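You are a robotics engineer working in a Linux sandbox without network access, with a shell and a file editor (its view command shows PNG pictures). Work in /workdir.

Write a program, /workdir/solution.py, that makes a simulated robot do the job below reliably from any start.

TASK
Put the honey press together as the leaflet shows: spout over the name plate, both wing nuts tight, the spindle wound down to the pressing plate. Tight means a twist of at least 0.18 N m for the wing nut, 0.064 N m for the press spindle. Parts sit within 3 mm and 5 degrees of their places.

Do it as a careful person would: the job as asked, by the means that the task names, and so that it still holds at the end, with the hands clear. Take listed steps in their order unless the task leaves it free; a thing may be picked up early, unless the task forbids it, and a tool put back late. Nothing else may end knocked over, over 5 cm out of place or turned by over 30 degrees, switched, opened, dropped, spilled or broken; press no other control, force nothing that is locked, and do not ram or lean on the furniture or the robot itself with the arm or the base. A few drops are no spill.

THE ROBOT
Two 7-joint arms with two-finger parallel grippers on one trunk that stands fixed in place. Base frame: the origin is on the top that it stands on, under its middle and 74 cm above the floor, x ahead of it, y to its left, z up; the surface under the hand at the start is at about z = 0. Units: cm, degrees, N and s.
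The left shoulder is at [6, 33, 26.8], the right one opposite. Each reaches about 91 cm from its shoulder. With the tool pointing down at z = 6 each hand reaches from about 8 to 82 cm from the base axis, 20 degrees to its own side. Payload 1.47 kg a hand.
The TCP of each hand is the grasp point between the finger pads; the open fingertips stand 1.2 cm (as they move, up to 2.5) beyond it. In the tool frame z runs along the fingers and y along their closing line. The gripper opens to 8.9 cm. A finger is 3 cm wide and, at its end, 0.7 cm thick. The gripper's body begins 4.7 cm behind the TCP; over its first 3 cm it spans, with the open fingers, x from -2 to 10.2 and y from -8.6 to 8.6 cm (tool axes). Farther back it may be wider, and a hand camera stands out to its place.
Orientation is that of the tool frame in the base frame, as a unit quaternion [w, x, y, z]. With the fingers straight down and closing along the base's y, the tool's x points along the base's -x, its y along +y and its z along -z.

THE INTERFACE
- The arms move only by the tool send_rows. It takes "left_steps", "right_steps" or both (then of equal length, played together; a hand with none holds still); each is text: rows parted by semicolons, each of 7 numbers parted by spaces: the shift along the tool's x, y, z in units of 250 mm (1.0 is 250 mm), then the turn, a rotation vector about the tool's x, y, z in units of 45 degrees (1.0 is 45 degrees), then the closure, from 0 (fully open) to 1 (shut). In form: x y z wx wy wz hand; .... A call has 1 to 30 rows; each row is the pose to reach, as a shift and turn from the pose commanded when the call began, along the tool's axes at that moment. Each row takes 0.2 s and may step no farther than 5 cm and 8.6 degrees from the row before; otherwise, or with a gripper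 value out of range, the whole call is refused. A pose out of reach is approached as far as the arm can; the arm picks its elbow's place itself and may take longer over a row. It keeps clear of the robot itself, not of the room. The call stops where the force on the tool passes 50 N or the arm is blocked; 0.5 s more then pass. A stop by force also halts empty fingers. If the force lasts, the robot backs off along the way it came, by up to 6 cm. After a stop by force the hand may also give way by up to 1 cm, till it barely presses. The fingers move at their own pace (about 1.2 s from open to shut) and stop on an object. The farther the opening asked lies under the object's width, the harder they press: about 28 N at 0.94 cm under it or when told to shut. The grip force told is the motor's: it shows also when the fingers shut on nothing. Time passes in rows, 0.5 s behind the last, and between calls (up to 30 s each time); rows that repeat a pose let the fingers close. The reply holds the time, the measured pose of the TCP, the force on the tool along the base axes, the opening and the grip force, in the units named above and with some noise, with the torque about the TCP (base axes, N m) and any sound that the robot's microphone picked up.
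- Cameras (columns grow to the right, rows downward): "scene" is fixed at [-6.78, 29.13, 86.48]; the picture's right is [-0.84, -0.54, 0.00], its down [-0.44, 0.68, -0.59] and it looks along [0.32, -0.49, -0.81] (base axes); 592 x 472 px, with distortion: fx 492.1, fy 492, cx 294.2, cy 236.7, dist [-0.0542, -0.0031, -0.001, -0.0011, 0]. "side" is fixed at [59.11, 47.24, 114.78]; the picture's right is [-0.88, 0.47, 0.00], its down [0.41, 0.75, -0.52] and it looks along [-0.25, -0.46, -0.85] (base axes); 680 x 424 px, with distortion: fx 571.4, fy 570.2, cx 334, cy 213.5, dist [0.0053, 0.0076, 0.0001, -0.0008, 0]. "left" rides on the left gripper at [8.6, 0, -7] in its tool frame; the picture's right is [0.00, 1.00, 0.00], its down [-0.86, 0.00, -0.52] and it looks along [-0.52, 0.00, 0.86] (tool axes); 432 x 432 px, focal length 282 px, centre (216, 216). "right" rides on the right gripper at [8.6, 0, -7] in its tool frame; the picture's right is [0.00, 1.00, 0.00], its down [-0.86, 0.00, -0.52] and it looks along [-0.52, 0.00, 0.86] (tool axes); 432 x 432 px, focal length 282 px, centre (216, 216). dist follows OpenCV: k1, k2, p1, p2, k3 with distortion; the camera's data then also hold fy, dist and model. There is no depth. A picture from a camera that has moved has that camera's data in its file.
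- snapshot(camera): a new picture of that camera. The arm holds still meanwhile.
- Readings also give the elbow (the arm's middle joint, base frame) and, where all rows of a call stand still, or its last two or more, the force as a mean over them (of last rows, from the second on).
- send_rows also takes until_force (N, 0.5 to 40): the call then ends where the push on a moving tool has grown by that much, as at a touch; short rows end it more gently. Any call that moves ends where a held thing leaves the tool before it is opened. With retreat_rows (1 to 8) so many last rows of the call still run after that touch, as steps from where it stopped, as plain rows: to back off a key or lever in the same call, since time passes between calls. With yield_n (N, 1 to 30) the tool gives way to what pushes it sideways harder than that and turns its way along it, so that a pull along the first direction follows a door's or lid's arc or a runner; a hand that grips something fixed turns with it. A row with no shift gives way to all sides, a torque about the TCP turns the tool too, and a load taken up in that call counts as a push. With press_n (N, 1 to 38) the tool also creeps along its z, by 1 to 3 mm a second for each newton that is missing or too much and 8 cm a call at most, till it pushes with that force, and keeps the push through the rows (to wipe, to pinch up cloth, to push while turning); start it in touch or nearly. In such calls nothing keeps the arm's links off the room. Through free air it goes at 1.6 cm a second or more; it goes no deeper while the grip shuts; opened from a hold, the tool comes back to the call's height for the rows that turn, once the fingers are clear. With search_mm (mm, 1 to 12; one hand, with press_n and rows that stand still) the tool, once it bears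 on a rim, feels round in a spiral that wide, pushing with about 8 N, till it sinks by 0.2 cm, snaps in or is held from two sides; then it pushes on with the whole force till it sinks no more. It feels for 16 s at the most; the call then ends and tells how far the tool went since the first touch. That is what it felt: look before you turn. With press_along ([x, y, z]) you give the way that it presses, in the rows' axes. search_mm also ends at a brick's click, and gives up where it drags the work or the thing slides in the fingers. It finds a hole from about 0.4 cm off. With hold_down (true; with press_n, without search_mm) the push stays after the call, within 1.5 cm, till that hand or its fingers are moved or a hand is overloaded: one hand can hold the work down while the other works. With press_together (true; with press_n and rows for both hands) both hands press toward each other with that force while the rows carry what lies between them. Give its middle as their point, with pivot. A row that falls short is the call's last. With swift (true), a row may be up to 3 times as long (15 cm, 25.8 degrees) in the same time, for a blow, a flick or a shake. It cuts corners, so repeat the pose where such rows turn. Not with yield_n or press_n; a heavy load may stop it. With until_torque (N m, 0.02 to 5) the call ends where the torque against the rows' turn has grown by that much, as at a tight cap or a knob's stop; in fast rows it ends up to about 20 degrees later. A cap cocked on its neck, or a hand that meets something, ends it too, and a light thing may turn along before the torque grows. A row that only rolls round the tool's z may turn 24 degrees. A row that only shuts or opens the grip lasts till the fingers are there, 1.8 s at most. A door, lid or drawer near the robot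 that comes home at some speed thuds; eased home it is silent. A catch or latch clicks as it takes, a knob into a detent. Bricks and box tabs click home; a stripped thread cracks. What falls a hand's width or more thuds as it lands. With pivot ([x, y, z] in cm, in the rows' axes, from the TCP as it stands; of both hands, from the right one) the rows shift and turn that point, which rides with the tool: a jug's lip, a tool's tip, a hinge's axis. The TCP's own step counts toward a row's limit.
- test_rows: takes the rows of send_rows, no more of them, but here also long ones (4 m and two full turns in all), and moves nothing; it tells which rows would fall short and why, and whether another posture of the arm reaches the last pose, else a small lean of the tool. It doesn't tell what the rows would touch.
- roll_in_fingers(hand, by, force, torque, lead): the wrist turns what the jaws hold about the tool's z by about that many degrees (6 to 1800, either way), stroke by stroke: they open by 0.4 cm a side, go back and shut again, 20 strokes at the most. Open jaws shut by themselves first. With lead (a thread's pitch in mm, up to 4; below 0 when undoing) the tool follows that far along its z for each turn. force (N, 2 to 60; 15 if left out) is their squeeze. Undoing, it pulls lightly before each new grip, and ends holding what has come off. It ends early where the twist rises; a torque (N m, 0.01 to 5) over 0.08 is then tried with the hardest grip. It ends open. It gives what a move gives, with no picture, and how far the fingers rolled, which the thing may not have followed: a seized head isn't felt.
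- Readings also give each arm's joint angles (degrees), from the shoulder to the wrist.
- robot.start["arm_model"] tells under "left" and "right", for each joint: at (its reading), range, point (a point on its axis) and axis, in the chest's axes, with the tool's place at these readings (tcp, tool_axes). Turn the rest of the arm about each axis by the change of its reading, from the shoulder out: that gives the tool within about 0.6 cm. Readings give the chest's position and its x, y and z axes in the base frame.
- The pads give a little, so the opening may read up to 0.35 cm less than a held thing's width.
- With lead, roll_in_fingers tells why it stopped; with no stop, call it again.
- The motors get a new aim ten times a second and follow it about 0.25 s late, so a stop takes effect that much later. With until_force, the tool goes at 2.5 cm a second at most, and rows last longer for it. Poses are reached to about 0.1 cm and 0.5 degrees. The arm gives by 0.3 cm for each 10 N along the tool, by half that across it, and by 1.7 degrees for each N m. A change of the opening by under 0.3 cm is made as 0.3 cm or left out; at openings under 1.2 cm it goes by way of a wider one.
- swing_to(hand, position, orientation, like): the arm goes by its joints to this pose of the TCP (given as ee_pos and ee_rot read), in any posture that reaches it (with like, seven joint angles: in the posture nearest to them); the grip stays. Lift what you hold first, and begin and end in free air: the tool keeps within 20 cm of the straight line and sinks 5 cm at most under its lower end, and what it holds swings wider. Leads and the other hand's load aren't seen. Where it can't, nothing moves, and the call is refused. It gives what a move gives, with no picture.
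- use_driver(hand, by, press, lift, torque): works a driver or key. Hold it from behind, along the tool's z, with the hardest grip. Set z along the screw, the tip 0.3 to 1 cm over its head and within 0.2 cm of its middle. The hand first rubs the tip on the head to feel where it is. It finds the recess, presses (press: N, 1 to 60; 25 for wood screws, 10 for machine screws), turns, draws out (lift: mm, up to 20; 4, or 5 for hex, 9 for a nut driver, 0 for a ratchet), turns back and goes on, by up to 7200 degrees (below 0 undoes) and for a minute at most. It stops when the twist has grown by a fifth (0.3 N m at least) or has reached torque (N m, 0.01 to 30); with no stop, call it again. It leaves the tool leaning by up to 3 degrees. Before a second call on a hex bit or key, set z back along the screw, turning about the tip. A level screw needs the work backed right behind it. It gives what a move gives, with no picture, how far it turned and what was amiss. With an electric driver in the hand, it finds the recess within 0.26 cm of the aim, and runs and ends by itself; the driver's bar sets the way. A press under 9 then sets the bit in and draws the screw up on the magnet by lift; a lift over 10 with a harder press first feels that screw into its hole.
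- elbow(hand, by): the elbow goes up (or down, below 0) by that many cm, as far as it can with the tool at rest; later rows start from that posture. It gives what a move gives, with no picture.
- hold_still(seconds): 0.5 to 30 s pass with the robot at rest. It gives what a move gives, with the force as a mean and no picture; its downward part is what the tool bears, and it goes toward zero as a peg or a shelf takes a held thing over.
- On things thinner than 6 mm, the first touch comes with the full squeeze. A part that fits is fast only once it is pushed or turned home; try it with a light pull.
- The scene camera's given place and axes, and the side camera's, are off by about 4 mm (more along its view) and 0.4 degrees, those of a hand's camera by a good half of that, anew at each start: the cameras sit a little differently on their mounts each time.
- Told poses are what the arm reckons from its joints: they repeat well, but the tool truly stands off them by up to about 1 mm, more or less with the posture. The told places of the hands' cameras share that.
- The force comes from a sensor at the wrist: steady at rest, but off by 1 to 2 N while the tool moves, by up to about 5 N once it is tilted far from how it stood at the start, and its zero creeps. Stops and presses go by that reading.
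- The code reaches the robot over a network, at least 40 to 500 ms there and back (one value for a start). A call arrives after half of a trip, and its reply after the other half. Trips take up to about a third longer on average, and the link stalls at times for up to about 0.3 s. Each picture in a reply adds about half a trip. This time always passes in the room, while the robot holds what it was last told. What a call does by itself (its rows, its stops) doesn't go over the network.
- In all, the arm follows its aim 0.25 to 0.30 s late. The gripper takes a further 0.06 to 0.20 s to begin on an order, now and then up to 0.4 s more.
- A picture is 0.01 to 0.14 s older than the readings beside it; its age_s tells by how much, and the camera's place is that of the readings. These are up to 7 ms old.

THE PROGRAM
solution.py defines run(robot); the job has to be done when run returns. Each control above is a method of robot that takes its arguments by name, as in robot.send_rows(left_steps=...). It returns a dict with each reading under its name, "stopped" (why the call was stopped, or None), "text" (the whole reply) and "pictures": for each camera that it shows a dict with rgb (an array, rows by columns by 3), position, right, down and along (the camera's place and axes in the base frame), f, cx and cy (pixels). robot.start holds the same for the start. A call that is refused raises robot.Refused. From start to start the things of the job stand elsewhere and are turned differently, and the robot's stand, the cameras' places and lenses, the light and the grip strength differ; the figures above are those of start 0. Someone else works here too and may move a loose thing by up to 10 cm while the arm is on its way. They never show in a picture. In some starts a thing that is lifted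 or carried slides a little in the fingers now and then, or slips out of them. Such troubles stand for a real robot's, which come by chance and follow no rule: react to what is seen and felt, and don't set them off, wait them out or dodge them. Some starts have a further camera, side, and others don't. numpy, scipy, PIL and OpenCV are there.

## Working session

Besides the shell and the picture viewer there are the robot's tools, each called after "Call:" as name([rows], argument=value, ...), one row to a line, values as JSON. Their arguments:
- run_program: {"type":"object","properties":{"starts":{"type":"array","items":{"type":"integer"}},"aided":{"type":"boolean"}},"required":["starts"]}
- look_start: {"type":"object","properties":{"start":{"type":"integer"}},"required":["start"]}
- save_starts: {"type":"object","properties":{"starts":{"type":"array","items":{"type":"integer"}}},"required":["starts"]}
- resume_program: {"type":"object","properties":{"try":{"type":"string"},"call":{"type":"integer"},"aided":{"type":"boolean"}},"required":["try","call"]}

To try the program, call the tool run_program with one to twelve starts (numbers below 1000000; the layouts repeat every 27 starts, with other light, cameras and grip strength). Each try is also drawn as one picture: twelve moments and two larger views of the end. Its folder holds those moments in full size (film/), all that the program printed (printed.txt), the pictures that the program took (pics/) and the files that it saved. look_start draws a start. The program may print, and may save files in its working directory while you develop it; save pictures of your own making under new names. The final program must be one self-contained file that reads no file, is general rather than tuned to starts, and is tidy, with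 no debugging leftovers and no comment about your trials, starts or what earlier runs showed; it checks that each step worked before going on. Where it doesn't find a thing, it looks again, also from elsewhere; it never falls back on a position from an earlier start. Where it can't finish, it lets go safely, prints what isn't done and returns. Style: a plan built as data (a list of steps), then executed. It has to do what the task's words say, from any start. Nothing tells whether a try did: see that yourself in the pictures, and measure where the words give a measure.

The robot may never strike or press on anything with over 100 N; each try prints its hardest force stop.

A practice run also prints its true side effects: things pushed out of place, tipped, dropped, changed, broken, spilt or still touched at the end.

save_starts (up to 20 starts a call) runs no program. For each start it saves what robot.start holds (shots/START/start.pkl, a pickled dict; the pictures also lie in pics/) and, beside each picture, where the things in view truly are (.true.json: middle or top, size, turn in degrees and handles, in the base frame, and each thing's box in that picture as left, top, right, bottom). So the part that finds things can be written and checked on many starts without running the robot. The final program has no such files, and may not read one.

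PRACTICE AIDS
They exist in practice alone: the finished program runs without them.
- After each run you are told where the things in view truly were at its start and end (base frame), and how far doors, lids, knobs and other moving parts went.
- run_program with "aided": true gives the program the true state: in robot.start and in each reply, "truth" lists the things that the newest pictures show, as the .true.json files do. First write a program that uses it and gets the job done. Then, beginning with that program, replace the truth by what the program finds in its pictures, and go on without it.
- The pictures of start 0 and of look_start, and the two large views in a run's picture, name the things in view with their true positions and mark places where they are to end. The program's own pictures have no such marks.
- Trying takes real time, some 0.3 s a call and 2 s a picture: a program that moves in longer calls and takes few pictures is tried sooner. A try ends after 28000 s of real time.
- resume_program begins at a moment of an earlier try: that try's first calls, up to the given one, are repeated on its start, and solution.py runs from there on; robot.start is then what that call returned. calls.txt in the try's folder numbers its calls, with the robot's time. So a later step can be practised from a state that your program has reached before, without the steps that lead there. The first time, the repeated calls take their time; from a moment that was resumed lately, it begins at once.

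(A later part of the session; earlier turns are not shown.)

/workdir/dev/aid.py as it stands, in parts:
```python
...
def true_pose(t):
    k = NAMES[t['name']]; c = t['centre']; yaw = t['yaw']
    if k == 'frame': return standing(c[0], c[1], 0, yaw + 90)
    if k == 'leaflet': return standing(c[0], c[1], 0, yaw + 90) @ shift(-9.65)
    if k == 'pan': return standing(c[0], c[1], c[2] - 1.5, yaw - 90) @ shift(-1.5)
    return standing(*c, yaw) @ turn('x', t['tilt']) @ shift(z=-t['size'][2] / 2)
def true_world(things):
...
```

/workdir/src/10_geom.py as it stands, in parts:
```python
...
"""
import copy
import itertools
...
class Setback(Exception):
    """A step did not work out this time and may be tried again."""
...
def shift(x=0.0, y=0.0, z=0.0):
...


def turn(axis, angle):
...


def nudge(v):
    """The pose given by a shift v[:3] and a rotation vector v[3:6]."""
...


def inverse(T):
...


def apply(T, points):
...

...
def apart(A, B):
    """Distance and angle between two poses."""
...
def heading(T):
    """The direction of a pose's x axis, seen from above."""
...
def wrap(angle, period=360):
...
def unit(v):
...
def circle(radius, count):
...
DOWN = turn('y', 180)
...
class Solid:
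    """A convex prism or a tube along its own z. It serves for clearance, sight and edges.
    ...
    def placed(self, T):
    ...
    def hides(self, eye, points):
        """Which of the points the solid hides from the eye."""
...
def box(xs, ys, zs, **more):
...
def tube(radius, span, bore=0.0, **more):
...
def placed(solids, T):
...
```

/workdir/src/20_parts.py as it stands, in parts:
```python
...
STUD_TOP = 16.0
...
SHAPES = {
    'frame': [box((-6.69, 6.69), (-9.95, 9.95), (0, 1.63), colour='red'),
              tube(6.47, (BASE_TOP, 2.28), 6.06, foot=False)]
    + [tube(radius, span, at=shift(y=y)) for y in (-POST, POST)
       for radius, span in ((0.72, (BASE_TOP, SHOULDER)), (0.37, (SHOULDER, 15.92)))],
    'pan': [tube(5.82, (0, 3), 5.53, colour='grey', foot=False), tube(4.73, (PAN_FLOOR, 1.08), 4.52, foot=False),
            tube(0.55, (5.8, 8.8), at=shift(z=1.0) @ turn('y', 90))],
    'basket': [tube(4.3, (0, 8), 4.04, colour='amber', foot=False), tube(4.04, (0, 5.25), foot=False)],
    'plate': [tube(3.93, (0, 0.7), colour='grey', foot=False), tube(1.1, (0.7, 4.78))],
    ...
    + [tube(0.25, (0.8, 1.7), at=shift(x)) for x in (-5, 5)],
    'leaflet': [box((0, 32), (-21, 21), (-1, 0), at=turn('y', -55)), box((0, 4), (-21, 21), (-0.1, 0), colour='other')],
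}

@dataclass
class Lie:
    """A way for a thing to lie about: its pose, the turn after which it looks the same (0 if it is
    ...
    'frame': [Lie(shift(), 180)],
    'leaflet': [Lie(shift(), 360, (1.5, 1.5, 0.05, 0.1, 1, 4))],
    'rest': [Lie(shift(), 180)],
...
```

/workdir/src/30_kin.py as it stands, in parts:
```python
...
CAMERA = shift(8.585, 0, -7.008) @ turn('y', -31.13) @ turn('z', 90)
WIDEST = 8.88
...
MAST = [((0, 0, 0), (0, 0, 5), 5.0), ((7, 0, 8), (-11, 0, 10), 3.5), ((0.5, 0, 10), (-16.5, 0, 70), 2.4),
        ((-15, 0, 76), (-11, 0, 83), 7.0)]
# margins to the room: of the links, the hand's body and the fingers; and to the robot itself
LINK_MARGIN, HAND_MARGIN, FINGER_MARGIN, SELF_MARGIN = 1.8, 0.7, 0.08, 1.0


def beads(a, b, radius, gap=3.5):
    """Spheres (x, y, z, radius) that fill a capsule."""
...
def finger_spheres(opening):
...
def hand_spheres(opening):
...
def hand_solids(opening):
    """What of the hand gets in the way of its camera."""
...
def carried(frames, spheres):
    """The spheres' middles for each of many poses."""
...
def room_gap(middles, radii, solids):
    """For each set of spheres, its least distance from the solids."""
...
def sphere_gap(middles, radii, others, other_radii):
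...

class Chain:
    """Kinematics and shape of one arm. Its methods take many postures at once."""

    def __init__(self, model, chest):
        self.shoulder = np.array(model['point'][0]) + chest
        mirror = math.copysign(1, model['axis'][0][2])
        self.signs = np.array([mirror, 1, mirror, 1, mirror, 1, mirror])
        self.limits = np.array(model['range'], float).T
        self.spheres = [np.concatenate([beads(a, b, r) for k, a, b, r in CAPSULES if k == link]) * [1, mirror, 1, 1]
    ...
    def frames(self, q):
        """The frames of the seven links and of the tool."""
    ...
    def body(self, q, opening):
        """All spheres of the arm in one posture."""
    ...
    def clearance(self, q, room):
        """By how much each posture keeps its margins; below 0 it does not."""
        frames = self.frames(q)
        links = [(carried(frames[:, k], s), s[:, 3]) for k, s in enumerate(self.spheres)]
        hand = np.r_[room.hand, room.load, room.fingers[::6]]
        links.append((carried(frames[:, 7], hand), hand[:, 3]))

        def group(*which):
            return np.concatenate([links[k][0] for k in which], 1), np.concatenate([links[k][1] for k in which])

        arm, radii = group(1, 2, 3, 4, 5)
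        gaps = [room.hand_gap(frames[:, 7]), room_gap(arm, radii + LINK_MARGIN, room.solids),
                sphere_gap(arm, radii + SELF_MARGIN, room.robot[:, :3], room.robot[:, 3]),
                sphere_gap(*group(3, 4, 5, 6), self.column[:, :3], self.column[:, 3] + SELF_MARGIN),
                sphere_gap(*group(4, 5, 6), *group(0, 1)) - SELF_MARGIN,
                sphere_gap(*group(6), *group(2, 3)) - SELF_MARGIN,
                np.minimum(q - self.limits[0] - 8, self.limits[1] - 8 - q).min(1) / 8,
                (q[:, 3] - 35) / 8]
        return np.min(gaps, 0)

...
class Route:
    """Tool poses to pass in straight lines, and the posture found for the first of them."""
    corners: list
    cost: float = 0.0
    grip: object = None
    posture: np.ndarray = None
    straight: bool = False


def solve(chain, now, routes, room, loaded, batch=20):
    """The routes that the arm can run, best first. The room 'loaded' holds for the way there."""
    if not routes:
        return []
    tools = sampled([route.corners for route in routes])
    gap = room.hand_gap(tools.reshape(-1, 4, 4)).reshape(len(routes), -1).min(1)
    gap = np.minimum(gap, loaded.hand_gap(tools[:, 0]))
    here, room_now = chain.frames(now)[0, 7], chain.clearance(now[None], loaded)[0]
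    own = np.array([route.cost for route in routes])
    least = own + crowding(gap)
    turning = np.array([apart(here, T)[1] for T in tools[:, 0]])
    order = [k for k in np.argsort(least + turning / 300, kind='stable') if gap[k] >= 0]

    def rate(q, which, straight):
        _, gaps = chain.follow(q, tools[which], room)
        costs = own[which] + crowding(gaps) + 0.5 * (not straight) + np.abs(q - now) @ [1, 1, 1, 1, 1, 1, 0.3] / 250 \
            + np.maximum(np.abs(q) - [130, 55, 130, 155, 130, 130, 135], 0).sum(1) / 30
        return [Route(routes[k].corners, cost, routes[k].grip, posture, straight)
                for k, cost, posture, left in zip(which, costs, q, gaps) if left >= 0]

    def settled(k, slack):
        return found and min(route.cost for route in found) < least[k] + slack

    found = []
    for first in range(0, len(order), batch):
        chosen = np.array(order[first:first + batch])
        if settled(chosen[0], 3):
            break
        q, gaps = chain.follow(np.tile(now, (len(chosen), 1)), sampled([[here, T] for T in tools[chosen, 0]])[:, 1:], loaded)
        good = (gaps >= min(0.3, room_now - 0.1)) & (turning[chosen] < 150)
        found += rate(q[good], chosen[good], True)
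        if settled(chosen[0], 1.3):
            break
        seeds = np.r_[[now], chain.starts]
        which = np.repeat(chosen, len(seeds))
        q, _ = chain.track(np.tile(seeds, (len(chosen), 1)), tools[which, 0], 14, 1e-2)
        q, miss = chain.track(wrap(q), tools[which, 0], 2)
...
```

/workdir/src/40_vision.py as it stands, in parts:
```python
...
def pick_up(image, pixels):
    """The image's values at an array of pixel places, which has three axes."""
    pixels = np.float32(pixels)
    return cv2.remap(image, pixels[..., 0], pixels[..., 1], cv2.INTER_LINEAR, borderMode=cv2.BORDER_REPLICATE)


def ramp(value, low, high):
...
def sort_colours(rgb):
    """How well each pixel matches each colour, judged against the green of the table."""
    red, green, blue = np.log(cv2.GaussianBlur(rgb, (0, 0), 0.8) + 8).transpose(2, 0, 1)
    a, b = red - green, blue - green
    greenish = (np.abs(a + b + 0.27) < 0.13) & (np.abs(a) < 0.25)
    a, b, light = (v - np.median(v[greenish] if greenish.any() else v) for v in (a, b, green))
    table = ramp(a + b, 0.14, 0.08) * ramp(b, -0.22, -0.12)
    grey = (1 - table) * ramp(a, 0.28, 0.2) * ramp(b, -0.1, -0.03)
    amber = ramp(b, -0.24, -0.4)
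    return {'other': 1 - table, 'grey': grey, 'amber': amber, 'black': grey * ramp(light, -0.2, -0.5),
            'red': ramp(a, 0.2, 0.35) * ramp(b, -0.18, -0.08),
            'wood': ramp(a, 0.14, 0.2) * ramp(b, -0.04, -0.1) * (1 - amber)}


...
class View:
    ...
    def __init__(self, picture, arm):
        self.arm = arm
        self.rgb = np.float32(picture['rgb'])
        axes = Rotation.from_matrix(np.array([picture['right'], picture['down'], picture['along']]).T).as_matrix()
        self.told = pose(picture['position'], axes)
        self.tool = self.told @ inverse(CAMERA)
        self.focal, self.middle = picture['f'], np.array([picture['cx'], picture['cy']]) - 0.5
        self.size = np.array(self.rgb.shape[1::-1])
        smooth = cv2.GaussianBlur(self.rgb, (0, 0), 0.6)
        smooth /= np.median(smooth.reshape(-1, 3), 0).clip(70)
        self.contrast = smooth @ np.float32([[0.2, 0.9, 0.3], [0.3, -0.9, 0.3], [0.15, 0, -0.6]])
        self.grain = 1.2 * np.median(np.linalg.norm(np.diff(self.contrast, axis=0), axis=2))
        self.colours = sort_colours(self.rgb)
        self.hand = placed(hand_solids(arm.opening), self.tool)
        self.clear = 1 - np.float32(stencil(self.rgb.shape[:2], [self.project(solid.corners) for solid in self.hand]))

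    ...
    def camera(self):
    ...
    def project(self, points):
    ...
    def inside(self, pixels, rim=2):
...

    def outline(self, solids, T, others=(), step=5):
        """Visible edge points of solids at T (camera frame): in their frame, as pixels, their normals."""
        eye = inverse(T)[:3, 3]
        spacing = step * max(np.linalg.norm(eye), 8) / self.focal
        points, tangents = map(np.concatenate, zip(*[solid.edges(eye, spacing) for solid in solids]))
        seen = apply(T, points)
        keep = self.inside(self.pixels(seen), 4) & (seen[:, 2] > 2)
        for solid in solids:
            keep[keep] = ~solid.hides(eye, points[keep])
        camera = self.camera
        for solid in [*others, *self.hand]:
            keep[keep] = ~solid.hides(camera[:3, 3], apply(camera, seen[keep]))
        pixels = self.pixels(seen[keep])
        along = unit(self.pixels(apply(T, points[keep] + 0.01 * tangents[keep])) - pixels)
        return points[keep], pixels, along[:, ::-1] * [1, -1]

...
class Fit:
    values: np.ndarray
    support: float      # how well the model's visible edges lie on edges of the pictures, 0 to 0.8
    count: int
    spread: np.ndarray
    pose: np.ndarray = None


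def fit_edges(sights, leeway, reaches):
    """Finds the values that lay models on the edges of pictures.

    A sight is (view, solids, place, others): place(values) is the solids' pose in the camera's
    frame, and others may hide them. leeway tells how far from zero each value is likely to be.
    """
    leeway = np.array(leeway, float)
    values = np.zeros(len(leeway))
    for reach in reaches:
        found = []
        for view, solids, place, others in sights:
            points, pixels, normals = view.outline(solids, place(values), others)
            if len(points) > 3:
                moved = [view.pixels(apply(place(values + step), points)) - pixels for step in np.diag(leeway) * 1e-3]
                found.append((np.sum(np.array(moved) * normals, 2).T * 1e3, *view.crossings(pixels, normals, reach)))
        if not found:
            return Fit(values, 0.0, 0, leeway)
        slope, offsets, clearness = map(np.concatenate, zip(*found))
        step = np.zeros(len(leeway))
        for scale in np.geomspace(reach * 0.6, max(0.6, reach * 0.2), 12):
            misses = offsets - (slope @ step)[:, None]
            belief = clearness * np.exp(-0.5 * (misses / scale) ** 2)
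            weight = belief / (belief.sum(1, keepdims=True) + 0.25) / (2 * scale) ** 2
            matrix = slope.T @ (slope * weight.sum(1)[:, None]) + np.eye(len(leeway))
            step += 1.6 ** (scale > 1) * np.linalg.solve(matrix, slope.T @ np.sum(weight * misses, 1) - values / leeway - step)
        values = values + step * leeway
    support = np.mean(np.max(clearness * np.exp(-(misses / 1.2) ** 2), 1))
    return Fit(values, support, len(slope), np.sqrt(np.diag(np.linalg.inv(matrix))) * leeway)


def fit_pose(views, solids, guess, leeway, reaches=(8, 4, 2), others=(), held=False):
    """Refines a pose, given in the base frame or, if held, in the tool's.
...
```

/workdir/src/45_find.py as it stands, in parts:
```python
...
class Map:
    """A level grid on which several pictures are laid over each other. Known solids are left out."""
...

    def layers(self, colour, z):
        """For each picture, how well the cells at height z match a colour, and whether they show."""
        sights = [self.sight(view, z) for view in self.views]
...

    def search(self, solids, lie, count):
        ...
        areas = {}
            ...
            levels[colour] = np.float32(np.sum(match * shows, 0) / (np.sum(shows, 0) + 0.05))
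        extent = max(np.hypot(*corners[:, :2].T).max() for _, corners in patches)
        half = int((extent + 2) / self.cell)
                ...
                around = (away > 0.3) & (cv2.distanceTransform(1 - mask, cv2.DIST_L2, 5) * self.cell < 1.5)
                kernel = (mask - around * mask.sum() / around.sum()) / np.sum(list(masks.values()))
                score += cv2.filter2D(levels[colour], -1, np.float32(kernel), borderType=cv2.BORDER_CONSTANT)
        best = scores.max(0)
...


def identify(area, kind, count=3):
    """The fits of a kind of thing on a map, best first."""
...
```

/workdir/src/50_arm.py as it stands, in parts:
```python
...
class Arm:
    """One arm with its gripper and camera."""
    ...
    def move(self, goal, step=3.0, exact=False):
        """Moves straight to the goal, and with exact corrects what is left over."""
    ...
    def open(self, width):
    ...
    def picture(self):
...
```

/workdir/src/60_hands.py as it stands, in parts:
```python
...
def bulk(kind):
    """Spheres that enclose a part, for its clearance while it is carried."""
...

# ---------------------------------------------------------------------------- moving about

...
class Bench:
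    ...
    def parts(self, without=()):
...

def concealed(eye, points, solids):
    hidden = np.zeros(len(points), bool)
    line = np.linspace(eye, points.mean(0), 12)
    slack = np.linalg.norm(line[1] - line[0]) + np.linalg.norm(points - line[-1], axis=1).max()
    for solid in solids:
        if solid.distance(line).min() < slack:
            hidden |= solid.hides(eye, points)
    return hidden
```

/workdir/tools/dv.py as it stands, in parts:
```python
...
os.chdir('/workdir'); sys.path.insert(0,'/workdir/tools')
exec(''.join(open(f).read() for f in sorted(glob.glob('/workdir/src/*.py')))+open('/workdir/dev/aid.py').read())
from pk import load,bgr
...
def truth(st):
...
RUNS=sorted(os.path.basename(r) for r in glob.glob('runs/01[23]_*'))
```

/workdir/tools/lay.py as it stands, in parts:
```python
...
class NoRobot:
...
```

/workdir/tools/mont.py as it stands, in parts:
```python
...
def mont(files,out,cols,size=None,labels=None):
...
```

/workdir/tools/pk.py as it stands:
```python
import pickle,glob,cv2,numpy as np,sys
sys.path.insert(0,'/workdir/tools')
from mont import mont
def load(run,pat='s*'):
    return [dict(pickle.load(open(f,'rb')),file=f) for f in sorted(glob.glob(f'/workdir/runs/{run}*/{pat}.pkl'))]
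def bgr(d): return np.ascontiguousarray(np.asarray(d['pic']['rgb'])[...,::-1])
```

View /workdir/tmp/a.png

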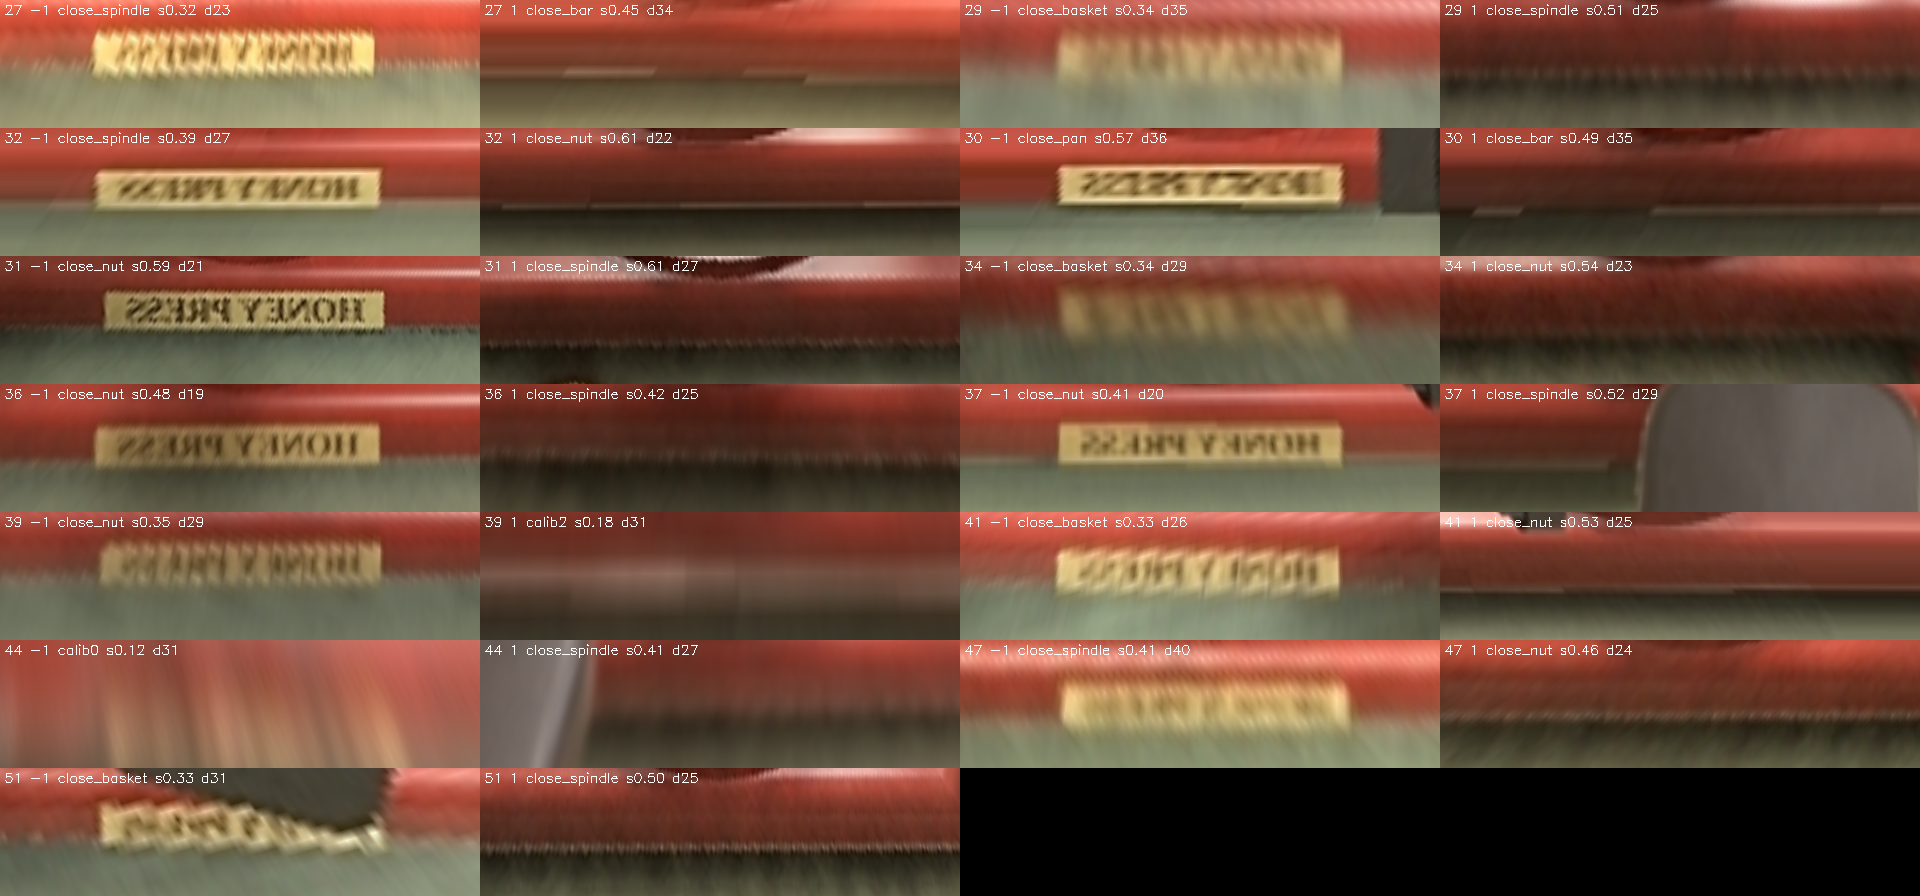

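```bash
cd /workdir; python3 - <<'E'
s=open('src/20_parts.py').read()
s=s.replace("(0, 1.63), colour='red')","(0.65, 1.63), colour='red')")
s=s.replace("""[box((0, 32), (-21, 21), (-1, 0), at=turn('y', -55)), box((0, 4), (-21, 21), (-0.1, 0), colour='other')]""",
"""[Solid((-21, 21), [(-9.6, 0), (9.6, 0), (8.75, 26.2)], at=turn('x', 90), colour='other')]""")
s=s.replace("4.04, colour='amber', foot","4.04, colour='yellow', foot")
s=s.replace("Lie(shift(), 360, (1.5, 1.5, 0.05, 0.1, 1, 4))","Lie(shift(), 360, (2, 2, 0.05, 0.1, 0.5, 4))")
open('src/20_parts.py','w').write(s)
s=open('dev/aid.py').read()
s=s.replace(" @ shift(-9.65)","")
open('dev/aid.py','w').write(s)

s=open('src/40_vision.py').read()
s=s.replace("""    return {'other': 1 - table, 'grey': grey, 'amber': amber, 'black': grey * ramp(light, -0.2, -0.5),
            'red': ramp(a, 0.2, 0.35) * ramp(b, -0.18, -0.08),
            'wood': ramp(a, 0.14, 0.2) * ramp(b, -0.04, -0.1) * (1 - amber)}""",
"""    wood = ramp(a, 0.14, 0.2) * ramp(b, -0.04, -0.1) * (1 - amber)
    return {'other': 1 - table, 'grey': grey, 'black': grey * ramp(light, -0.15, -0.45), 'amber': amber,
            'wood': wood, 'yellow': amber + wood, 'red': ramp(a, 0.2, 0.35) * ramp(b, -0.18, -0.08)}""")
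s=s.replace("""        self.hand = placed(hand_solids(arm.opening), self.tool)
""","""        self.hand = placed(hand_solids(arm.opening), self.tool)
""")
s=s.replace('''    def outline(self''','''    def sees(self, points, others=()):
        """Which of the points are in the picture and not hidden."""
        seen = apply(inverse(self.camera), points)
        return self.inside(self.pixels(seen), 4) & (seen[:, 2] > 2) & ~concealed(self.camera[:3, 3], points, [*others, *self.hand])

    def outline(self''')
old=s[s.index("        seen = apply(T, points)\n"):s.index("        along = unit(")]
s=s.replace(old,'''        keep = self.sees(apply(self.camera @ T, points), others)
        for solid in solids:
            keep[keep] = ~solid.hides(eye, points[keep])
        pixels = self.pixels(apply(T, points[keep]))
''')
s=s.replace("    pose: np.ndarray = None\n","    pose: np.ndarray = None\n    score: float = 1.0  # how well the colours match, where they were looked at\n")
s=s.replace("    spread: np.ndarray\n","").replace("Fit(values, 0.0, 0, leeway)","Fit(values, 0.0, 0)").replace(", len(slope), np.sqrt(np.diag(np.linalg.inv(matrix))) * leeway)",", len(slope))")
open('src/40_vision.py','w').write(s)

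s=open('src/10_geom.py').read()
s+='''
def concealed(eye, points, solids):
    """Which of the points some solid hides from the eye."""
    hidden = np.zeros(len(points), bool)
    line = np.linspace(eye, points.mean(0), 12)
    slack = np.linalg.norm(line[1] - line[0]) + np.linspace(0, np.linalg.norm(points - line[-1], axis=1).max(), 12)
    for solid in solids:
        if np.any(solid.distance(line) < slack):
            hidden |= solid.hides(eye, points)
    return hidden

'''
open('src/10_geom.py','w').write(s)

s=open('src/30_kin.py').read()
s=s.replace('''# margins to the room: of the links, the hand's body and the fingers; and to the robot itself
LINK_MARGIN, HAND_MARGIN, FINGER_MARGIN, SELF_MARGIN = 1.8, 0.7, 0.08, 1.0
''','''# margins to the room: of the links, the hand's body, the fingers and the travelling hand; to the robot itself
LINK_MARGIN, HAND_MARGIN, FINGER_MARGIN, TRAVEL_MARGIN, SELF_MARGIN = 1.8, 0.7, 0.08, 2.2, 1.0
CARRY = STUD_TOP + 4.2      # the hand and its load travel above this height
''')
old=s[s.index("@dataclass\nclass Room"):s.index("class Chain")]
s=s.replace(old,'''def headroom(T, spheres):
    """The shift upward that brings spheres which ride with a pose to the height for travel."""
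    return shift(z=max(0, CARRY - np.min(apply(T, spheres[:, :3])[:, 2] - spheres[:, 3])))


class Room:
    """What an arm must keep clear of: solids, the table first, and spheres of the robot's other parts.

    A hand that travels has a load, which may be empty, and keeps a wider margin.
    """

    def __init__(self, solids, robot, openings, load=None):
        self.solids, self.robot, self.travel = solids, robot, load is not None
        self.body = np.concatenate([hand_spheres(w) for w in openings] + [load] * self.travel)
        self.fingers = np.concatenate([finger_spheres(w) for w in openings])
        self.hand = np.r_[self.body, self.fingers[::3]]

    def hand_gap(self, tools):
        """Clearance of the hand and its load at many tool poses."""
        spheres, margin = (self.hand, TRAVEL_MARGIN) if self.travel else (self.body, HAND_MARGIN)
        middles = carried(tools, spheres)
        gaps = [room_gap(middles, spheres[:, 3] + margin, self.solids),
                sphere_gap(middles, spheres[:, 3] + SELF_MARGIN, self.robot[:, :3], self.robot[:, 3])]
        if not self.travel:
            middles, radii = carried(tools, self.fingers), self.fingers[:, 3] + FINGER_MARGIN
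            table = room_gap(middles, radii, self.solids[:1])
            gaps += [4 * room_gap(middles, radii, self.solids[1:]), np.where(table < 0, table, np.inf)]
        return np.min(gaps, 0)


''')
s=s.replace('''        hand = np.r_[room.hand, room.load, room.fingers[::6]]
        links.append((carried(frames[:, 7], hand), hand[:, 3]))''','''        links.append((carried(frames[:, 7], room.hand), room.hand[:, 3]))''')
s=s.replace("""            + np.maximum(np.abs(q) - [130, 55, 130, 155, 130, 130, 135], 0).sum(1) / 30""",
"""            + np.maximum(np.abs(q) - [130, 55, 130, 155, 130, 130, 135], 0).sum(1) / 30 + 2.5 * (q[:, 5] < 0)""")
s=s.replace("""    grip: object = None
""","""    choice: object = None
""").replace("routes[k].grip","routes[k].choice")
s=s.replace('"""Tool poses to pass in straight lines, and the posture found for the first of them."""','"""Tool poses to pass in straight lines, what they stand for, and the posture found for the first."""')
s=s.replace("def solve(chain, now, routes, room, loaded, batch=20)","def solve(chain, now, routes, room, travel, batch=20)").replace("The room 'loaded' holds for the way there","The room 'travel' holds for the way there").replace("loaded.hand_gap","travel.hand_gap").replace("now[None], loaded)","now[None], travel)").replace("[:, 1:], loaded)","[:, 1:], travel)")
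open('src/30_kin.py','w').write(s)

s=open('src/45_find.py').read()
old=s[s.index("    def layers"):s.index("        extent = max(")]
s=s.replace(old,'''    def layer(self, colour, z):
        """How well the cells at height z match a colour. One sight of the table rules out all 'other'."""
        sights = [self.sight(view, z) for view in self.views]
        match = np.array([pick_up(view.colours[colour], pixels) for view, (pixels, _) in zip(self.views, sights)])
        shows = np.array([shows for _, shows in sights])
        if colour == 'other':
            return np.float32(1 - np.max((1 - match) * shows, 0))
        return np.float32(np.sum(match * shows, 0) / (np.sum(shows, 0) + 0.05))

    def extent(self):
        """The corners of the table, as far as it shows."""
        table = ndimage.binary_opening(self.layer('other', 0) < 0.4, np.ones((5, 5)))
        labels, count = ndimage.label(table)
        if not count:
            raise Setback('the table is not in sight')
        places = self.places[labels == 1 + np.bincount(labels[table] - 1).argmax()]
        return places.min(0), places.max(0)

    def clutter(self):
        """Tubes that cover the larger patches where something unknown hides the table."""
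        shown = np.any([self.sight(view, 0)[1] > 0.5 for view in self.views], 0)
        hidden = ndimage.binary_closing((self.layer('other', 0) > 0.6) & shown, np.ones((3, 3)))
        sizes = cv2.distanceTransform(np.uint8(hidden), cv2.DIST_L2, 5) * self.cell
        tubes = []
        while sizes.max() > 2.3 and len(tubes) < 20:
            radius, middle = float(sizes.max()), self.places[np.unravel_index(sizes.argmax(), self.shape)]
            tubes.append(tube(radius + 0.7, (0, 15 if radius < 8 else 27), at=shift(*middle)))
            sizes[np.linalg.norm(self.places - middle, axis=2) < radius + 0.7] = 0
        return tubes

    def search(self, solids, lie, count):
        """The places where the pattern of these solids stands out best, as (score, pose)."""
        areas = {}
        for solid in placed(solids, lie.at):
            if solid.colour:
                areas.setdefault(solid.colour, []).append(solid.corners)
        levels = {colour: self.layer(colour, round(2 * np.percentile(np.concatenate(corners)[:, 2], 60)) / 2)
                  for colour, corners in areas.items()}
''')
s=s.replace("extent = max(np.hypot(*corners[:, :2].T).max() for _, corners in patches)","extent = np.hypot(*np.concatenate(sum(areas.values(), []))[:, :2].T).max()")
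s=s.replace("mask.sum() / around.sum()","mask.sum() / max(around.sum(), 1)").replace("cv2.BORDER_CONSTANT","cv2.BORDER_REPLICATE")
open('src/45_find.py','w').write(s)

s=open('src/60_hands.py').read()
s=s[:s.index("# ---------------------------------------------------------------------------- moving about")]
open('src/60_hands.py','w').write(s)
E
cat > src/65_move.py <<'E'
# ---------------------------------------------------------------------------- moving about

PARKED = {'left': np.array([-10.0, -20, 0, 95, 0, 105, 0]), 'right': np.array([90.0, 0, -90, 70, 0, 110, 0])}


class NoRoom(Setback):
    """The arm cannot get there and keep clear of the room."""


def kind_of(name):
    return name.split()[0]


def shape_of(name, T):
    return placed(SHAPES[kind_of(name)], T)


class Bench:
    """What is known of the room: the table's corner between two walls, the things and the clutter.

    Until it has been seen, the walls are taken to be as near as the arms allow, and the back of
    the table to be full of tall things.
    """

    def __init__(self):
        self.corner = np.array([64.0, -47.0])
        self.clutter = [box((45, 200), (-200, 200), (0, 28))]
        self.poses = {}

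    def things(self, without=()):
        return self.clutter + [solid for name, T in self.poses.items() if name not in without for solid in shape_of(name, T)]

    def solids(self, without=(), floor=0):
        x, y = self.corner
        return [box((-40, 200), (-200, 200), (-50, floor)), box((x, 300), (-300, 300), (0, 300)),
                box((-300, 300), (-300, y), (0, 300))] + self.things(without)


class Mover:
    """Takes one arm at a time to where it is needed, while the other is parked.

    The hand travels high, and goes straight down to its work and straight up from it.
    """

    def __init__(self, robot, bench):
        readings = dict(robot.start)
        self.bench = bench
        self.arms = [Arm(robot, side, readings) for side in ('right', 'left')]

    def other(self, arm):
        return self.arms[1 - self.arms.index(arm)]

    def rest_of_robot(self, arm, posture):
        other = self.other(arm)
        return np.concatenate([beads(*piece) for piece in MAST] + [other.chain.column, other.chain.body(posture, WIDEST)])

    def room(self, arm, openings, without=()):
        return Room(self.bench.solids([*without, arm.held]), self.rest_of_robot(arm, PARKED[self.other(arm).side]), openings)

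    def travel(self, arm, held, load, openings=None, parked=True):
        """The room for travel with a part at the pose load in the hand."""
        spheres = bulk(kind_of(held)) if held else np.zeros((0, 4))
        spheres[:, :3] = apply(load if held else np.eye(4), spheres[:, :3])
        other = self.other(arm)
        return Room(self.bench.solids([held], floor=10), self.rest_of_robot(arm, PARKED[other.side] if parked else other.joints),
                    openings or (arm.opening,), spheres)

    def rise(self, arm):
        up = headroom(arm.tool, self.travel(arm, arm.held, arm.load).hand)
        if up[2, 3] > 0.5:
            arm.move(up @ arm.tool, step=2)

    def swing(self, arm, posture, room):
        way = arm.chain.way(arm.joints, posture, room, tilt=20 if arm.held else 180)
        if way is None:
            raise NoRoom(f'there is no clear way for the {arm.side} arm')
        for q in way:
            arm.swing(q)

    def park(self, arm):
        if np.abs(arm.joints - PARKED[arm.side]).max() > 12:
            self.rise(arm)
            self.swing(arm, PARKED[arm.side], self.travel(arm, arm.held, arm.load, parked=False))

    def plan(self, arm, routes, openings=None, without=(), carrying=None):
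        """The routes that this arm can run, best first, each now begun at the height for travel.

        With carrying, a (part, load, posture), the plan is for a later moment.
        """
        if carrying is None:
            self.rise(arm)
        held, load, posture = carrying or (arm.held, arm.load, arm.joints)
        travel = self.travel(arm, held, load, openings)
        routes = [Route([headroom(route.corners[0], travel.hand) @ route.corners[0], *route.corners], route.cost, route.choice)
                  for route in routes]
        return solve(arm.chain, posture, routes, self.room(arm, openings or (arm.opening,), without), travel)

    def start(self, arm, routes):
        """Brings the arm to the beginning of the first planned route that it can get to."""
        self.park(self.other(arm))
        for route in routes[:3]:
            try:
                if route.straight:
                    arm.move(route.corners[0])
                else:
                    self.swing(arm, route.posture, self.travel(arm, arm.held, arm.load))
                    arm.move(route.corners[0])
                return route
            except NoRoom:
                continue
        raise NoRoom(f'the {arm.side} arm has no room')

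    def go(self, arm, routes, openings=None, without=()):
        return self.start(arm, self.plan(arm, routes, openings, without))

    def look(self, arm, point, distances, tilts, azimuths, spots=None, without=()):
        """Takes a picture of a point. The choices are dicts of value: cost; spots should be in sight."""
        routes = []
        for (distance, a), (tilt, b), (azimuth, c) in itertools.product(distances.items(), tilts.items(), azimuths.items()):
            tool = viewpoint(point, azimuth, tilt, distance)
            hidden = 0 if spots is None else np.mean(concealed((tool @ CAMERA)[:3, 3], spots, self.bench.things(without)))
            routes.append(Route([tool], a + b + c + 8 * hidden))
        arm.move(self.go(arm, routes).corners[1], step=2)
        return arm.picture()


def viewpoint(point, azimuth, tilt, distance):
    """The tool pose that shows a point a little above the picture's middle, clear of the fingers."""
    sight = np.array([-math.sin(math.radians(24)), 0, math.cos(math.radians(24))])
    return shift(*point) @ turn('z', azimuth + 180) @ DOWN @ turn('y', tilt) @ shift(*-(CAMERA[:3, 3] + distance * sight))


def around(azimuth):
    """Azimuths to choose from, with their costs."""
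    return {azimuth + aside: abs(aside) / 25 for aside in (0, 30, -30, 60, -60)}

E
cat > src/70_scout.py <<'E'

# ---------------------------------------------------------------------------- looking about

STATIONS = [(33, -32, 180), (33, 8, 180), (30, 22, 90), (30, -5, 0), (36, -30, 0), (26, -52, -30)]
LARGE = ('leaflet', 'rest', 'basket', 'pan', 'plate', 'bar')
SMALL = ('spindle', 'nut 1', 'nut 2')
FIRM = 0.27         # the least support that a fit from close by must have


class Scout:
    """Keeps the bench up to date by looking."""

    def __init__(self, mover):
        self.mover, self.bench, self.poses = mover, mover.bench, mover.bench.poses
        self.mounted = set()        # the parts that are on the press and move with it
        self.calibrated, self.surveys = set(), 0
        feet = [arm.chain.shoulder[:2] for arm in mover.arms] + [(0, 0)]
        self.robot = [tube(radius, span, at=shift(*foot)) for foot in feet for radius, span in ((6.8, (0, 2)), (5, (0, 22)))]

    def area(self, views, cell, middle=None, radius=None, without=()):
        x, y = self.bench.corner
        low, high = np.array([-6, y + 0.5]), np.array([x - 0.5, 52])
        if middle is not None:
            low, high = np.maximum(low, middle[:2] - radius), np.minimum(high, middle[:2] + radius)
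        return Map(views, low, high, cell, self.robot + self.bench.things(without))

    def survey(self):
        """Looks over the whole table, each time from other places, and finds all that is loose."""
        arm, views = self.mover.arms[0], []
        arm.open(WIDEST)
        aside = 5 * math.sin(2.3 * self.surveys)
        for x, y, azimuth in STATIONS:
            point = (x - aside, max(y + aside, self.bench.corner[1] + 15), 0)
            with contextlib.suppress(NoRoom):
                views.append(self.mover.look(arm, point, {52: 0, 46: 1}, {24: 0, 12: 0.7}, around(azimuth + 4 * aside)))
            if views and 'frame' not in self.poses:
                low, high = Map(views, (0, -90), (95, 40), 0.4, []).extent()
                self.bench.corner = np.array([max(high[0], self.bench.corner[0]), min(low[1], self.bench.corner[1])])
        self.surveys += 1
        self.find_frame(views)
        if arm not in self.calibrated:
            views += self.calibrate(arm)
        self.find_loose(views)

    def find_frame(self, views):
        area = self.area(views, 0.4)
        area.known = self.robot
        fits = identify(area, 'frame')
        if not fits or fits[0].score < 0.3:
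            raise Setback('the frame is not in sight')
        old = self.poses.setdefault('frame', fits[0].pose)
        self.move_press(min((fits[0].pose @ turn('z', a) for a in (0, 180)), key=lambda T: apart(old, T)[1]))

    def move_press(self, frame):
        change = frame @ inverse(self.poses['frame'])
        for name in self.mounted | {'frame'}:
            self.poses[name] = change @ self.poses[name]

    def find_loose(self, views):
        self.bench.clutter = []
        for name in set(LARGE + SMALL) - self.mounted:
            self.poses.pop(name, None)
        for names, cell in ((LARGE, 0.4), (SMALL, 0.25)):
            for name in names:
                if name not in self.mounted:
                    fits = identify(self.area(views, cell), kind_of(name))
                    if fits and fits[0].score * fits[0].support > 0.08:
                        self.poses[name] = fits[0].pose
            self.bench.clutter = self.bench.clutter or self.area(views, 0.4).clutter()
        if 'pan' in self.poses.keys() - self.mounted:
            self.find_spout(views)

    def find_spout(self, views):
        guesses = [self.poses['pan'] @ turn('z', yaw) for yaw in range(0, 360, 4)]
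        along = np.array([(x, y, 1.3) for y in (0, -1.2, 1.2) for x in (6.8, 7.4, 8.0, 8.5)])
        points = np.concatenate([apply(T, along) for T in guesses])
        hiders = self.robot + self.bench.things(['pan']) + shape_of('pan', guesses[0])[:1]
        shows = np.array([view.sees(points, hiders) for view in views])
        match = np.array([pick_up(view.colours['grey'], view.project(points)[None])[0] for view in views])
        grey = (np.sum(match * shows, 0) / (np.sum(shows, 0) + 0.05)).reshape(len(guesses), 3, -1).mean(2)
        self.poses['pan'] = guesses[ndimage.uniform_filter1d(grey @ [1, -0.5, -0.5], 3, mode='wrap').argmax()]

    def calibrate(self, arm):
        """Looks at the frame from four sides and finds from that how the camera sits on the hand."""
        views, frame = [], self.poses['frame']
        for azimuth in (-90, 0, 90, 180):
            with contextlib.suppress(NoRoom):
                views.append(self.mover.look(arm, apply(frame, np.array([0, 0, 4])), {30: 0, 35: 1}, {0: 0, 10: 1}, around(azimuth)))
        solids, others = SHAPES['frame'], [solid for name in self.mounted for solid in shape_of(name, self.poses[name])]
        sights = [(view, solids, lambda v, told=view.told: inverse(told @ nudge(v[:6])) @ frame @ nudge(v[6:]), others)
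                  for view in views]
        fit = fit_edges(sights, (0.15, 0.15, 0.2, 0.2, 0.2, 0.15, 0.6, 0.6, 0.03, 0.05, 0.05, 2), (8, 4, 2, 2))
        if len(views) < 3 or fit.support < FIRM:
            raise Setback('the frame does not show clearly from all sides')
        arm.mount = fit.values[:6]
        self.calibrated.add(arm)
        self.move_press(frame @ nudge(fit.values[6:]))
        return views

    def name_plate(self):
        """Turns the frame's pose so that the name plate is on its -x side."""
        arm = self.mover.arms[0]
        face = np.array([(-6.75, y, 1.1) for y in [*np.linspace(-3, 3, 12), *np.linspace(4.2, 6, 6), *np.linspace(-6, -4.2, 6)]])
        sides = sorted((self.poses['frame'] @ turn('z', a) for a in (0, 180)), key=lambda T: -T[0, 0])
        for side in sides:
            points = apply(side, face)
            choices = {heading(side) + 180 + aside: abs(aside) / 40 for aside in (0, 20, -20, 40, -40)}
            with contextlib.suppress(NoRoom):
                view = self.mover.look(arm, points.mean(0), {28: 0, 34: 0.5}, {0: 0, 10: 1}, choices, points)
                shows = view.sees(points, self.bench.things())
                green = pick_up(view.rgb, view.project(points)[None])[0, :, 1]
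                middle, flanks = green[:12][shows[:12]], green[12:][shows[12:]]
                if min(len(middle), len(flanks)) > 3 and np.median(middle) > 1.35 * np.median(flanks):
                    self.poses['frame'] = side
                    return
        raise Setback('the name plate is not in sight')

    def pose_of(self, name):
        if name not in self.poses:
            raise Setback(f'the {kind_of(name)} is not in sight')
        return self.poses[name]

    def close_views(self, name, distance):
        """Two pictures of a part from different sides, by the first arm that has room for them."""
        middle = apply(self.pose_of(name), bulk(kind_of(name))[:, :3]).mean(0)
        spots = middle + np.c_[np.r_[circle(1.5, 4), [(0, 0)]], np.full(5, 0.5)]
        distances, tilts = {distance: 0, distance + 5: 1, distance + 11: 2}, {0: 0, 15: 0.7}
        for arm in self.mover.arms:
            with contextlib.suppress(NoRoom):
                first = self.mover.look(arm, middle, distances, tilts, dict.fromkeys(range(0, 360, 45), 0), spots, [name])
                azimuths = {heading(arm.tool) + a: (180 - abs(a)) / 60 for a in (180, 135, -135, 90, -90, 60, -60)}
                views = [first, self.mover.look(arm, middle, distances, tilts, azimuths, spots, [name])]
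                if arm not in self.calibrated:
                    self.calibrate(arm)
                return middle, views
        raise NoRoom(f'no arm has room to look at the {kind_of(name)}')

    def inspect(self, name):
        """Finds from close by how a small part lies."""
        middle, views = self.close_views(name, 18 if kind_of(name) == 'nut' else 22)
        area = self.area(views, 0.15, middle, 9, [name])
        fits = identify(area, kind_of(name), 2)
        if not fits or fits[0].support < FIRM:
            raise Setback(f'the {kind_of(name)} is no longer where it was')
        self.poses[name] = fits[0].pose

    def refit(self, name, views, leeway, reaches=(12, 5, 2), others=()):
        """Corrects the pose of a thing that should be about where it was. leeway is along the base axes."""
        T = self.pose_of(name)
        held = [arm.held for arm in self.mover.arms]
        leeway = np.sqrt(np.reshape(leeway, (2, 3)) ** 2 @ T[:3, :3] ** 2).ravel()
        fit = fit_pose(views, SHAPES[kind_of(name)], T, leeway, reaches, [*others, *self.bench.things([name, *held])])
        if fit.support < FIRM:
            raise Setback(f'the {kind_of(name)} is no longer where it was')
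        if name == 'frame':
            self.move_press(fit.pose)
        self.poses[name] = fit.pose
        return fit.pose

    def in_hand(self, arm, view):
        """Finds how the held part sits in the fingers, even if it has slid in them."""
        solids, others = SHAPES[kind_of(arm.held)], self.bench.things([arm.held])
        fit = fit_pose([view], solids, arm.load, (0.1, 0.1, 0.06, 1.5, 1.5, 1.5), (8, 4, 2), others, held=True)
        arm.load = fit.pose
        return fit

E
sed -i 's/^import copy/import contextlib\nimport copy/' src/10_geom.py
cat > tmp/a.py <<'E'
exec(open('/workdir/tools/lay.py').read())
import time
mounts=pickle.load(open('tmp/mounts.pkl','rb'))
for run in RUNS[int(sys.argv[1])::2]:
    st=int(run.split('start')[1])%27
    V=views(run); S=[v for v in V if v.tag.startswith('survey')]; C=[v for v in V if v.tag.startswith('calib')]; W=true_world(truth(st)); t0=time.time()
    b=Bench(); m=Mover(NoRobot(st),b); sc=Scout(m); arm=m.arms[0]
    for v in V: v.arm=arm
    low,high=Map(S,(0,-90),(95,40),0.4,[]).extent(); b.corner=np.array([high[0],low[1]])
    sc.find_frame(S); it=iter(C); m.look=lambda *a,**k: next(it); sc.calibrate(arm); sc.find_loose(S+C)
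    F=W['frame'][0]; out=['wall %.1f %.1f'%tuple(b.corner-F[:2,3]),'dm %s'%(arm.mount-mounts[run])]
    for n in ('frame',)+LARGE+SMALL:
        k=kind_of(n)
        if n not in b.poses: out.append(n+' NONE'); continue
        c=shift(z={'spindle':4.6,'nut':1.1}.get(k,0)); e=min(np.linalg.norm((b.poses[n]@c-T@c)[:3,3]) for T in W[k])
        out.append('%s %s%.2f'%(k[:3],'!!!' if e>.6 else '',e)+(' %.0f'%wrap(heading(b.poses[n])-heading(W[k][0])) if k in('pan','leaflet') else ''))
    print(run[-2:],'%.0fs'%(time.time()-t0),' '.join(out),'clutter',len(b.clutter),[c.at[:2,3].round().tolist()+[round(c.radius)] for c in b.clutter if c.at[1,3]<F[1,3]+40])
E
export OMP_NUM_THREADS=1; (python3 tmp/a.py 0 > tmp/d1.txt &  python3 tmp/a.py 1 > tmp/d2.txt; wait); cat tmp/d1.txt tmp/d2.txt
```

```text
27 8s wall 50.6 -37.5 dm [-0.09 -0.06  0.15  0.07  0.21 -0.05] fra 0.28 lea !!!0.86 180 res 0.22 bas 0.18 pan 0.27 3 pla 0.14 bar 0.22 spi 0.28 nut 0.18 nut 0.40 clutter 18 [[0.0, 18.0, 7], [78.0, -42.0, 6], [78.0, -13.0, 6], [77.0, 2.0, 5], [77.0, -7.0, 5], [-2.0, 25.0, 4], [76.0, 29.0, 4], [75.0, -37.0, 3], [75.0, 14.0, 3]]
32 7s wall 39.8 -37.5 dm [-0.02 -0.01  0.   -0.05  0.05 -0.02] fra 0.02 lea 0.12 180 res 0.06 bas 0.05 pan 0.06 -0 pla 0.06 bar 0.04 spi 0.06 nut 0.06 nut 0.05 clutter 7 [[-2.0, 24.0, 4], [2.0, 21.0, 4]]
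31 7s wall 40.2 -37.9 dm [ 0.02 -0.03 -0.11 -0.29 -0.03  0.  ] fra 0.12 lea 0.17 180 res 0.15 bas 0.12 pan 0.21 1 pla 0.13 bar 0.15 spi 0.21 nut 0.12 nut 0.27 clutter 6 [[-2.0, 24.0, 5], [3.0, 21.0, 3]]
35 7s wall 39.8 -37.5 dm [-0.03  0.08 -0.05  0.05  0.08 -0.18] fra 0.10 lea 0.12 -180 res 0.14 bas 0.10 pan 0.11 0 pla 0.12 bar 0.15 spi 0.04 nut 0.17 nut 0.13 clutter 6 []
37 7s wall 40.0 -37.7 dm [-0.04 -0.05  0.1  -0.04  0.08 -0.05] fra 0.11 lea !!!79.01 -0 res 0.09 bas 0.12 pan 0.12 -1 pla 0.08 bar 0.09 spi 0.17 nut 0.16 nut 0.08 clutter 8 [[57.0, -41.0, 11], [57.0, -30.0, 11], [57.0, -19.0, 11], [64.0, -50.0, 4], [64.0, -10.0, 4], [49.0, -11.0, 3]]
41 8s wall 39.6 -37.3 dm [-0.02 -0.02  0.01 -0.1   0.04  0.07] fra 0.05 lea 0.21 -180 res 0.03 bas 0.07 pan 0.08 -1 pla 0.09 bar 0.09 spi 0.05 nut 0.11 nut 0.06 clutter 11 [[4.0, 12.0, 3]]
47 7s wall 39.8 -37.5 dm [-0.01 -0.04  0.04 -0.05  0.02 -0.13] fra 0.06 lea 0.15 180 res 0.11 bas 0.03 pan 0.03 -3 pla 0.06 bar 0.08 spi 0.11 nut 0.05 nut 0.18 clutter 10 [[2.0, 20.0, 4], [-2.0, 24.0, 4]]
52 8s wall 40.2 -37.5 dm [-0.02 -0.08  0.12 -0.08  0.04  0.07] fra 0.19 lea 0.34 -180 res 0.16 bas 0.10 pan 0.22 0 pla 0.16 bar 0.19 spi 0.19 nut 0.31 nut 0.19 clutter 12 []
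29 7s wall 39.8 -37.5 dm [ 0.01  0.01 -0.01 -0.04 -0.07  0.07] fra 0.06 lea 0.09 -180 res 0.05 bas 0.04 pan 0.09 -2 pla 0.04 bar 0.02 spi 0.13 nut 0.11 nut 0.10 clutter 7 [[3.0, 19.0, 4], [-2.0, 24.0, 4]]
30 7s wall 40.2 -37.5 dm [-0.06 -0.    0.04 -0.01  0.12 -0.07] fra 0.06 lea 0.23 -180 res 0.09 bas 0.09 pan 0.07 1 pla 0.15 bar 0.08 spi 0.09 nut 0.14 nut 0.09 clutter 4 []
34 7s wall 39.8 -37.7 dm [-0.06 -0.09  0.13 -0.09  0.09 -0.02] fra 0.14 lea 0.17 -180 res 0.14 bas 0.17 pan 0.11 -2 pla 0.11 bar 0.07 spi 0.08 nut 0.15 nut 0.17 clutter 6 []
36 7s wall 39.0 -37.7 dm [ 0.01  0.03  0.07  0.05 -0.02 -0.05] fra 0.11 lea 0.10 180 res 0.11 bas 0.15 pan 0.04 -1 pla 0.24 bar 0.09 spi 0.19 nut 0.23 nut 0.11 clutter 4 []
39 7s wall 40.0 -37.7 dm [ 0.03  0.06 -0.01  0.06 -0.07 -0.05] fra 0.04 lea 0.26 -180 res 0.07 bas 0.04 pan 0.10 2 pla 0.05 bar 0.10 spi 0.07 nut 0.08 nut 0.04 clutter 8 [[3.0, 23.0, 3], [-1.0, 16.0, 3]]
44 8s wall 39.8 -37.5 dm [-0.05  0.04 -0.04 -0.02  0.08 -0.09] fra 0.19 lea 0.29 -180 res 0.24 bas 0.12 pan 0.14 2 pla 0.18 bar 0.24 spi 0.23 nut 0.22 nut 0.23 clutter 9 [[-2.0, 19.0, 5], [0.0, 13.0, 3]]
51 8s wall 40.2 -37.5 dm [ 0.01 -0.02  0.1   0.02 -0.02  0.01] fra 0.12 lea 0.16 -180 res 0.11 bas 0.09 pan 0.07 -2 pla 0.12 bar 0.08 spi 0.26 nut 0.18 nut 0.14 clutter 7 []
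```

```bash
cd /workdir; sed -i "s/for run in \['013_start41','013_start39'\]/for run in ['012_start27']/" tmp/b.py 2>/dev/null; cat > tmp/b.py <<'E'
exec(open('/workdir/tools/dv.py').read())
ims=[]
for run in ['012_start27']:
    S=[v for v in views(run) if v.tag.startswith('survey')]
    for v in S[:6]: ims.append(np.uint8(v.rgb[...,::-1]))
    for v in S[:6]:
        C=v.colours; im=sum(C[k][...,None]*np.array(c) for k,c in(('grey',(200,200,200)),('black',(55,-200,-200)),('red',(0,0,255)),('amber',(0,255,255)),('wood',(40,90,140))))+(1-C['other'])[...,None]*np.array((0,130,0))
        ims.append(np.uint8(np.clip(im,0,255)*(0.5+0.5*v.clear[...,None])))
mont(ims,'tmp/a.png',6,size=(300,300))
v=S[1]; print(v.rgb[300:430:12,216].tolist())
E
python3 tmp/b.py
```

```text
[[226.0, 223.0, 172.0], [213.0, 209.0, 157.0], [207.0, 201.0, 150.0], [199.0, 193.0, 143.0], [194.0, 180.0, 135.0], [251.0, 215.0, 173.0], [255.0, 233.0, 189.0], [255.0, 235.0, 191.0], [254.0, 236.0, 194.0], [254.0, 238.0, 196.0], [255.0, 241.0, 200.0]]
```

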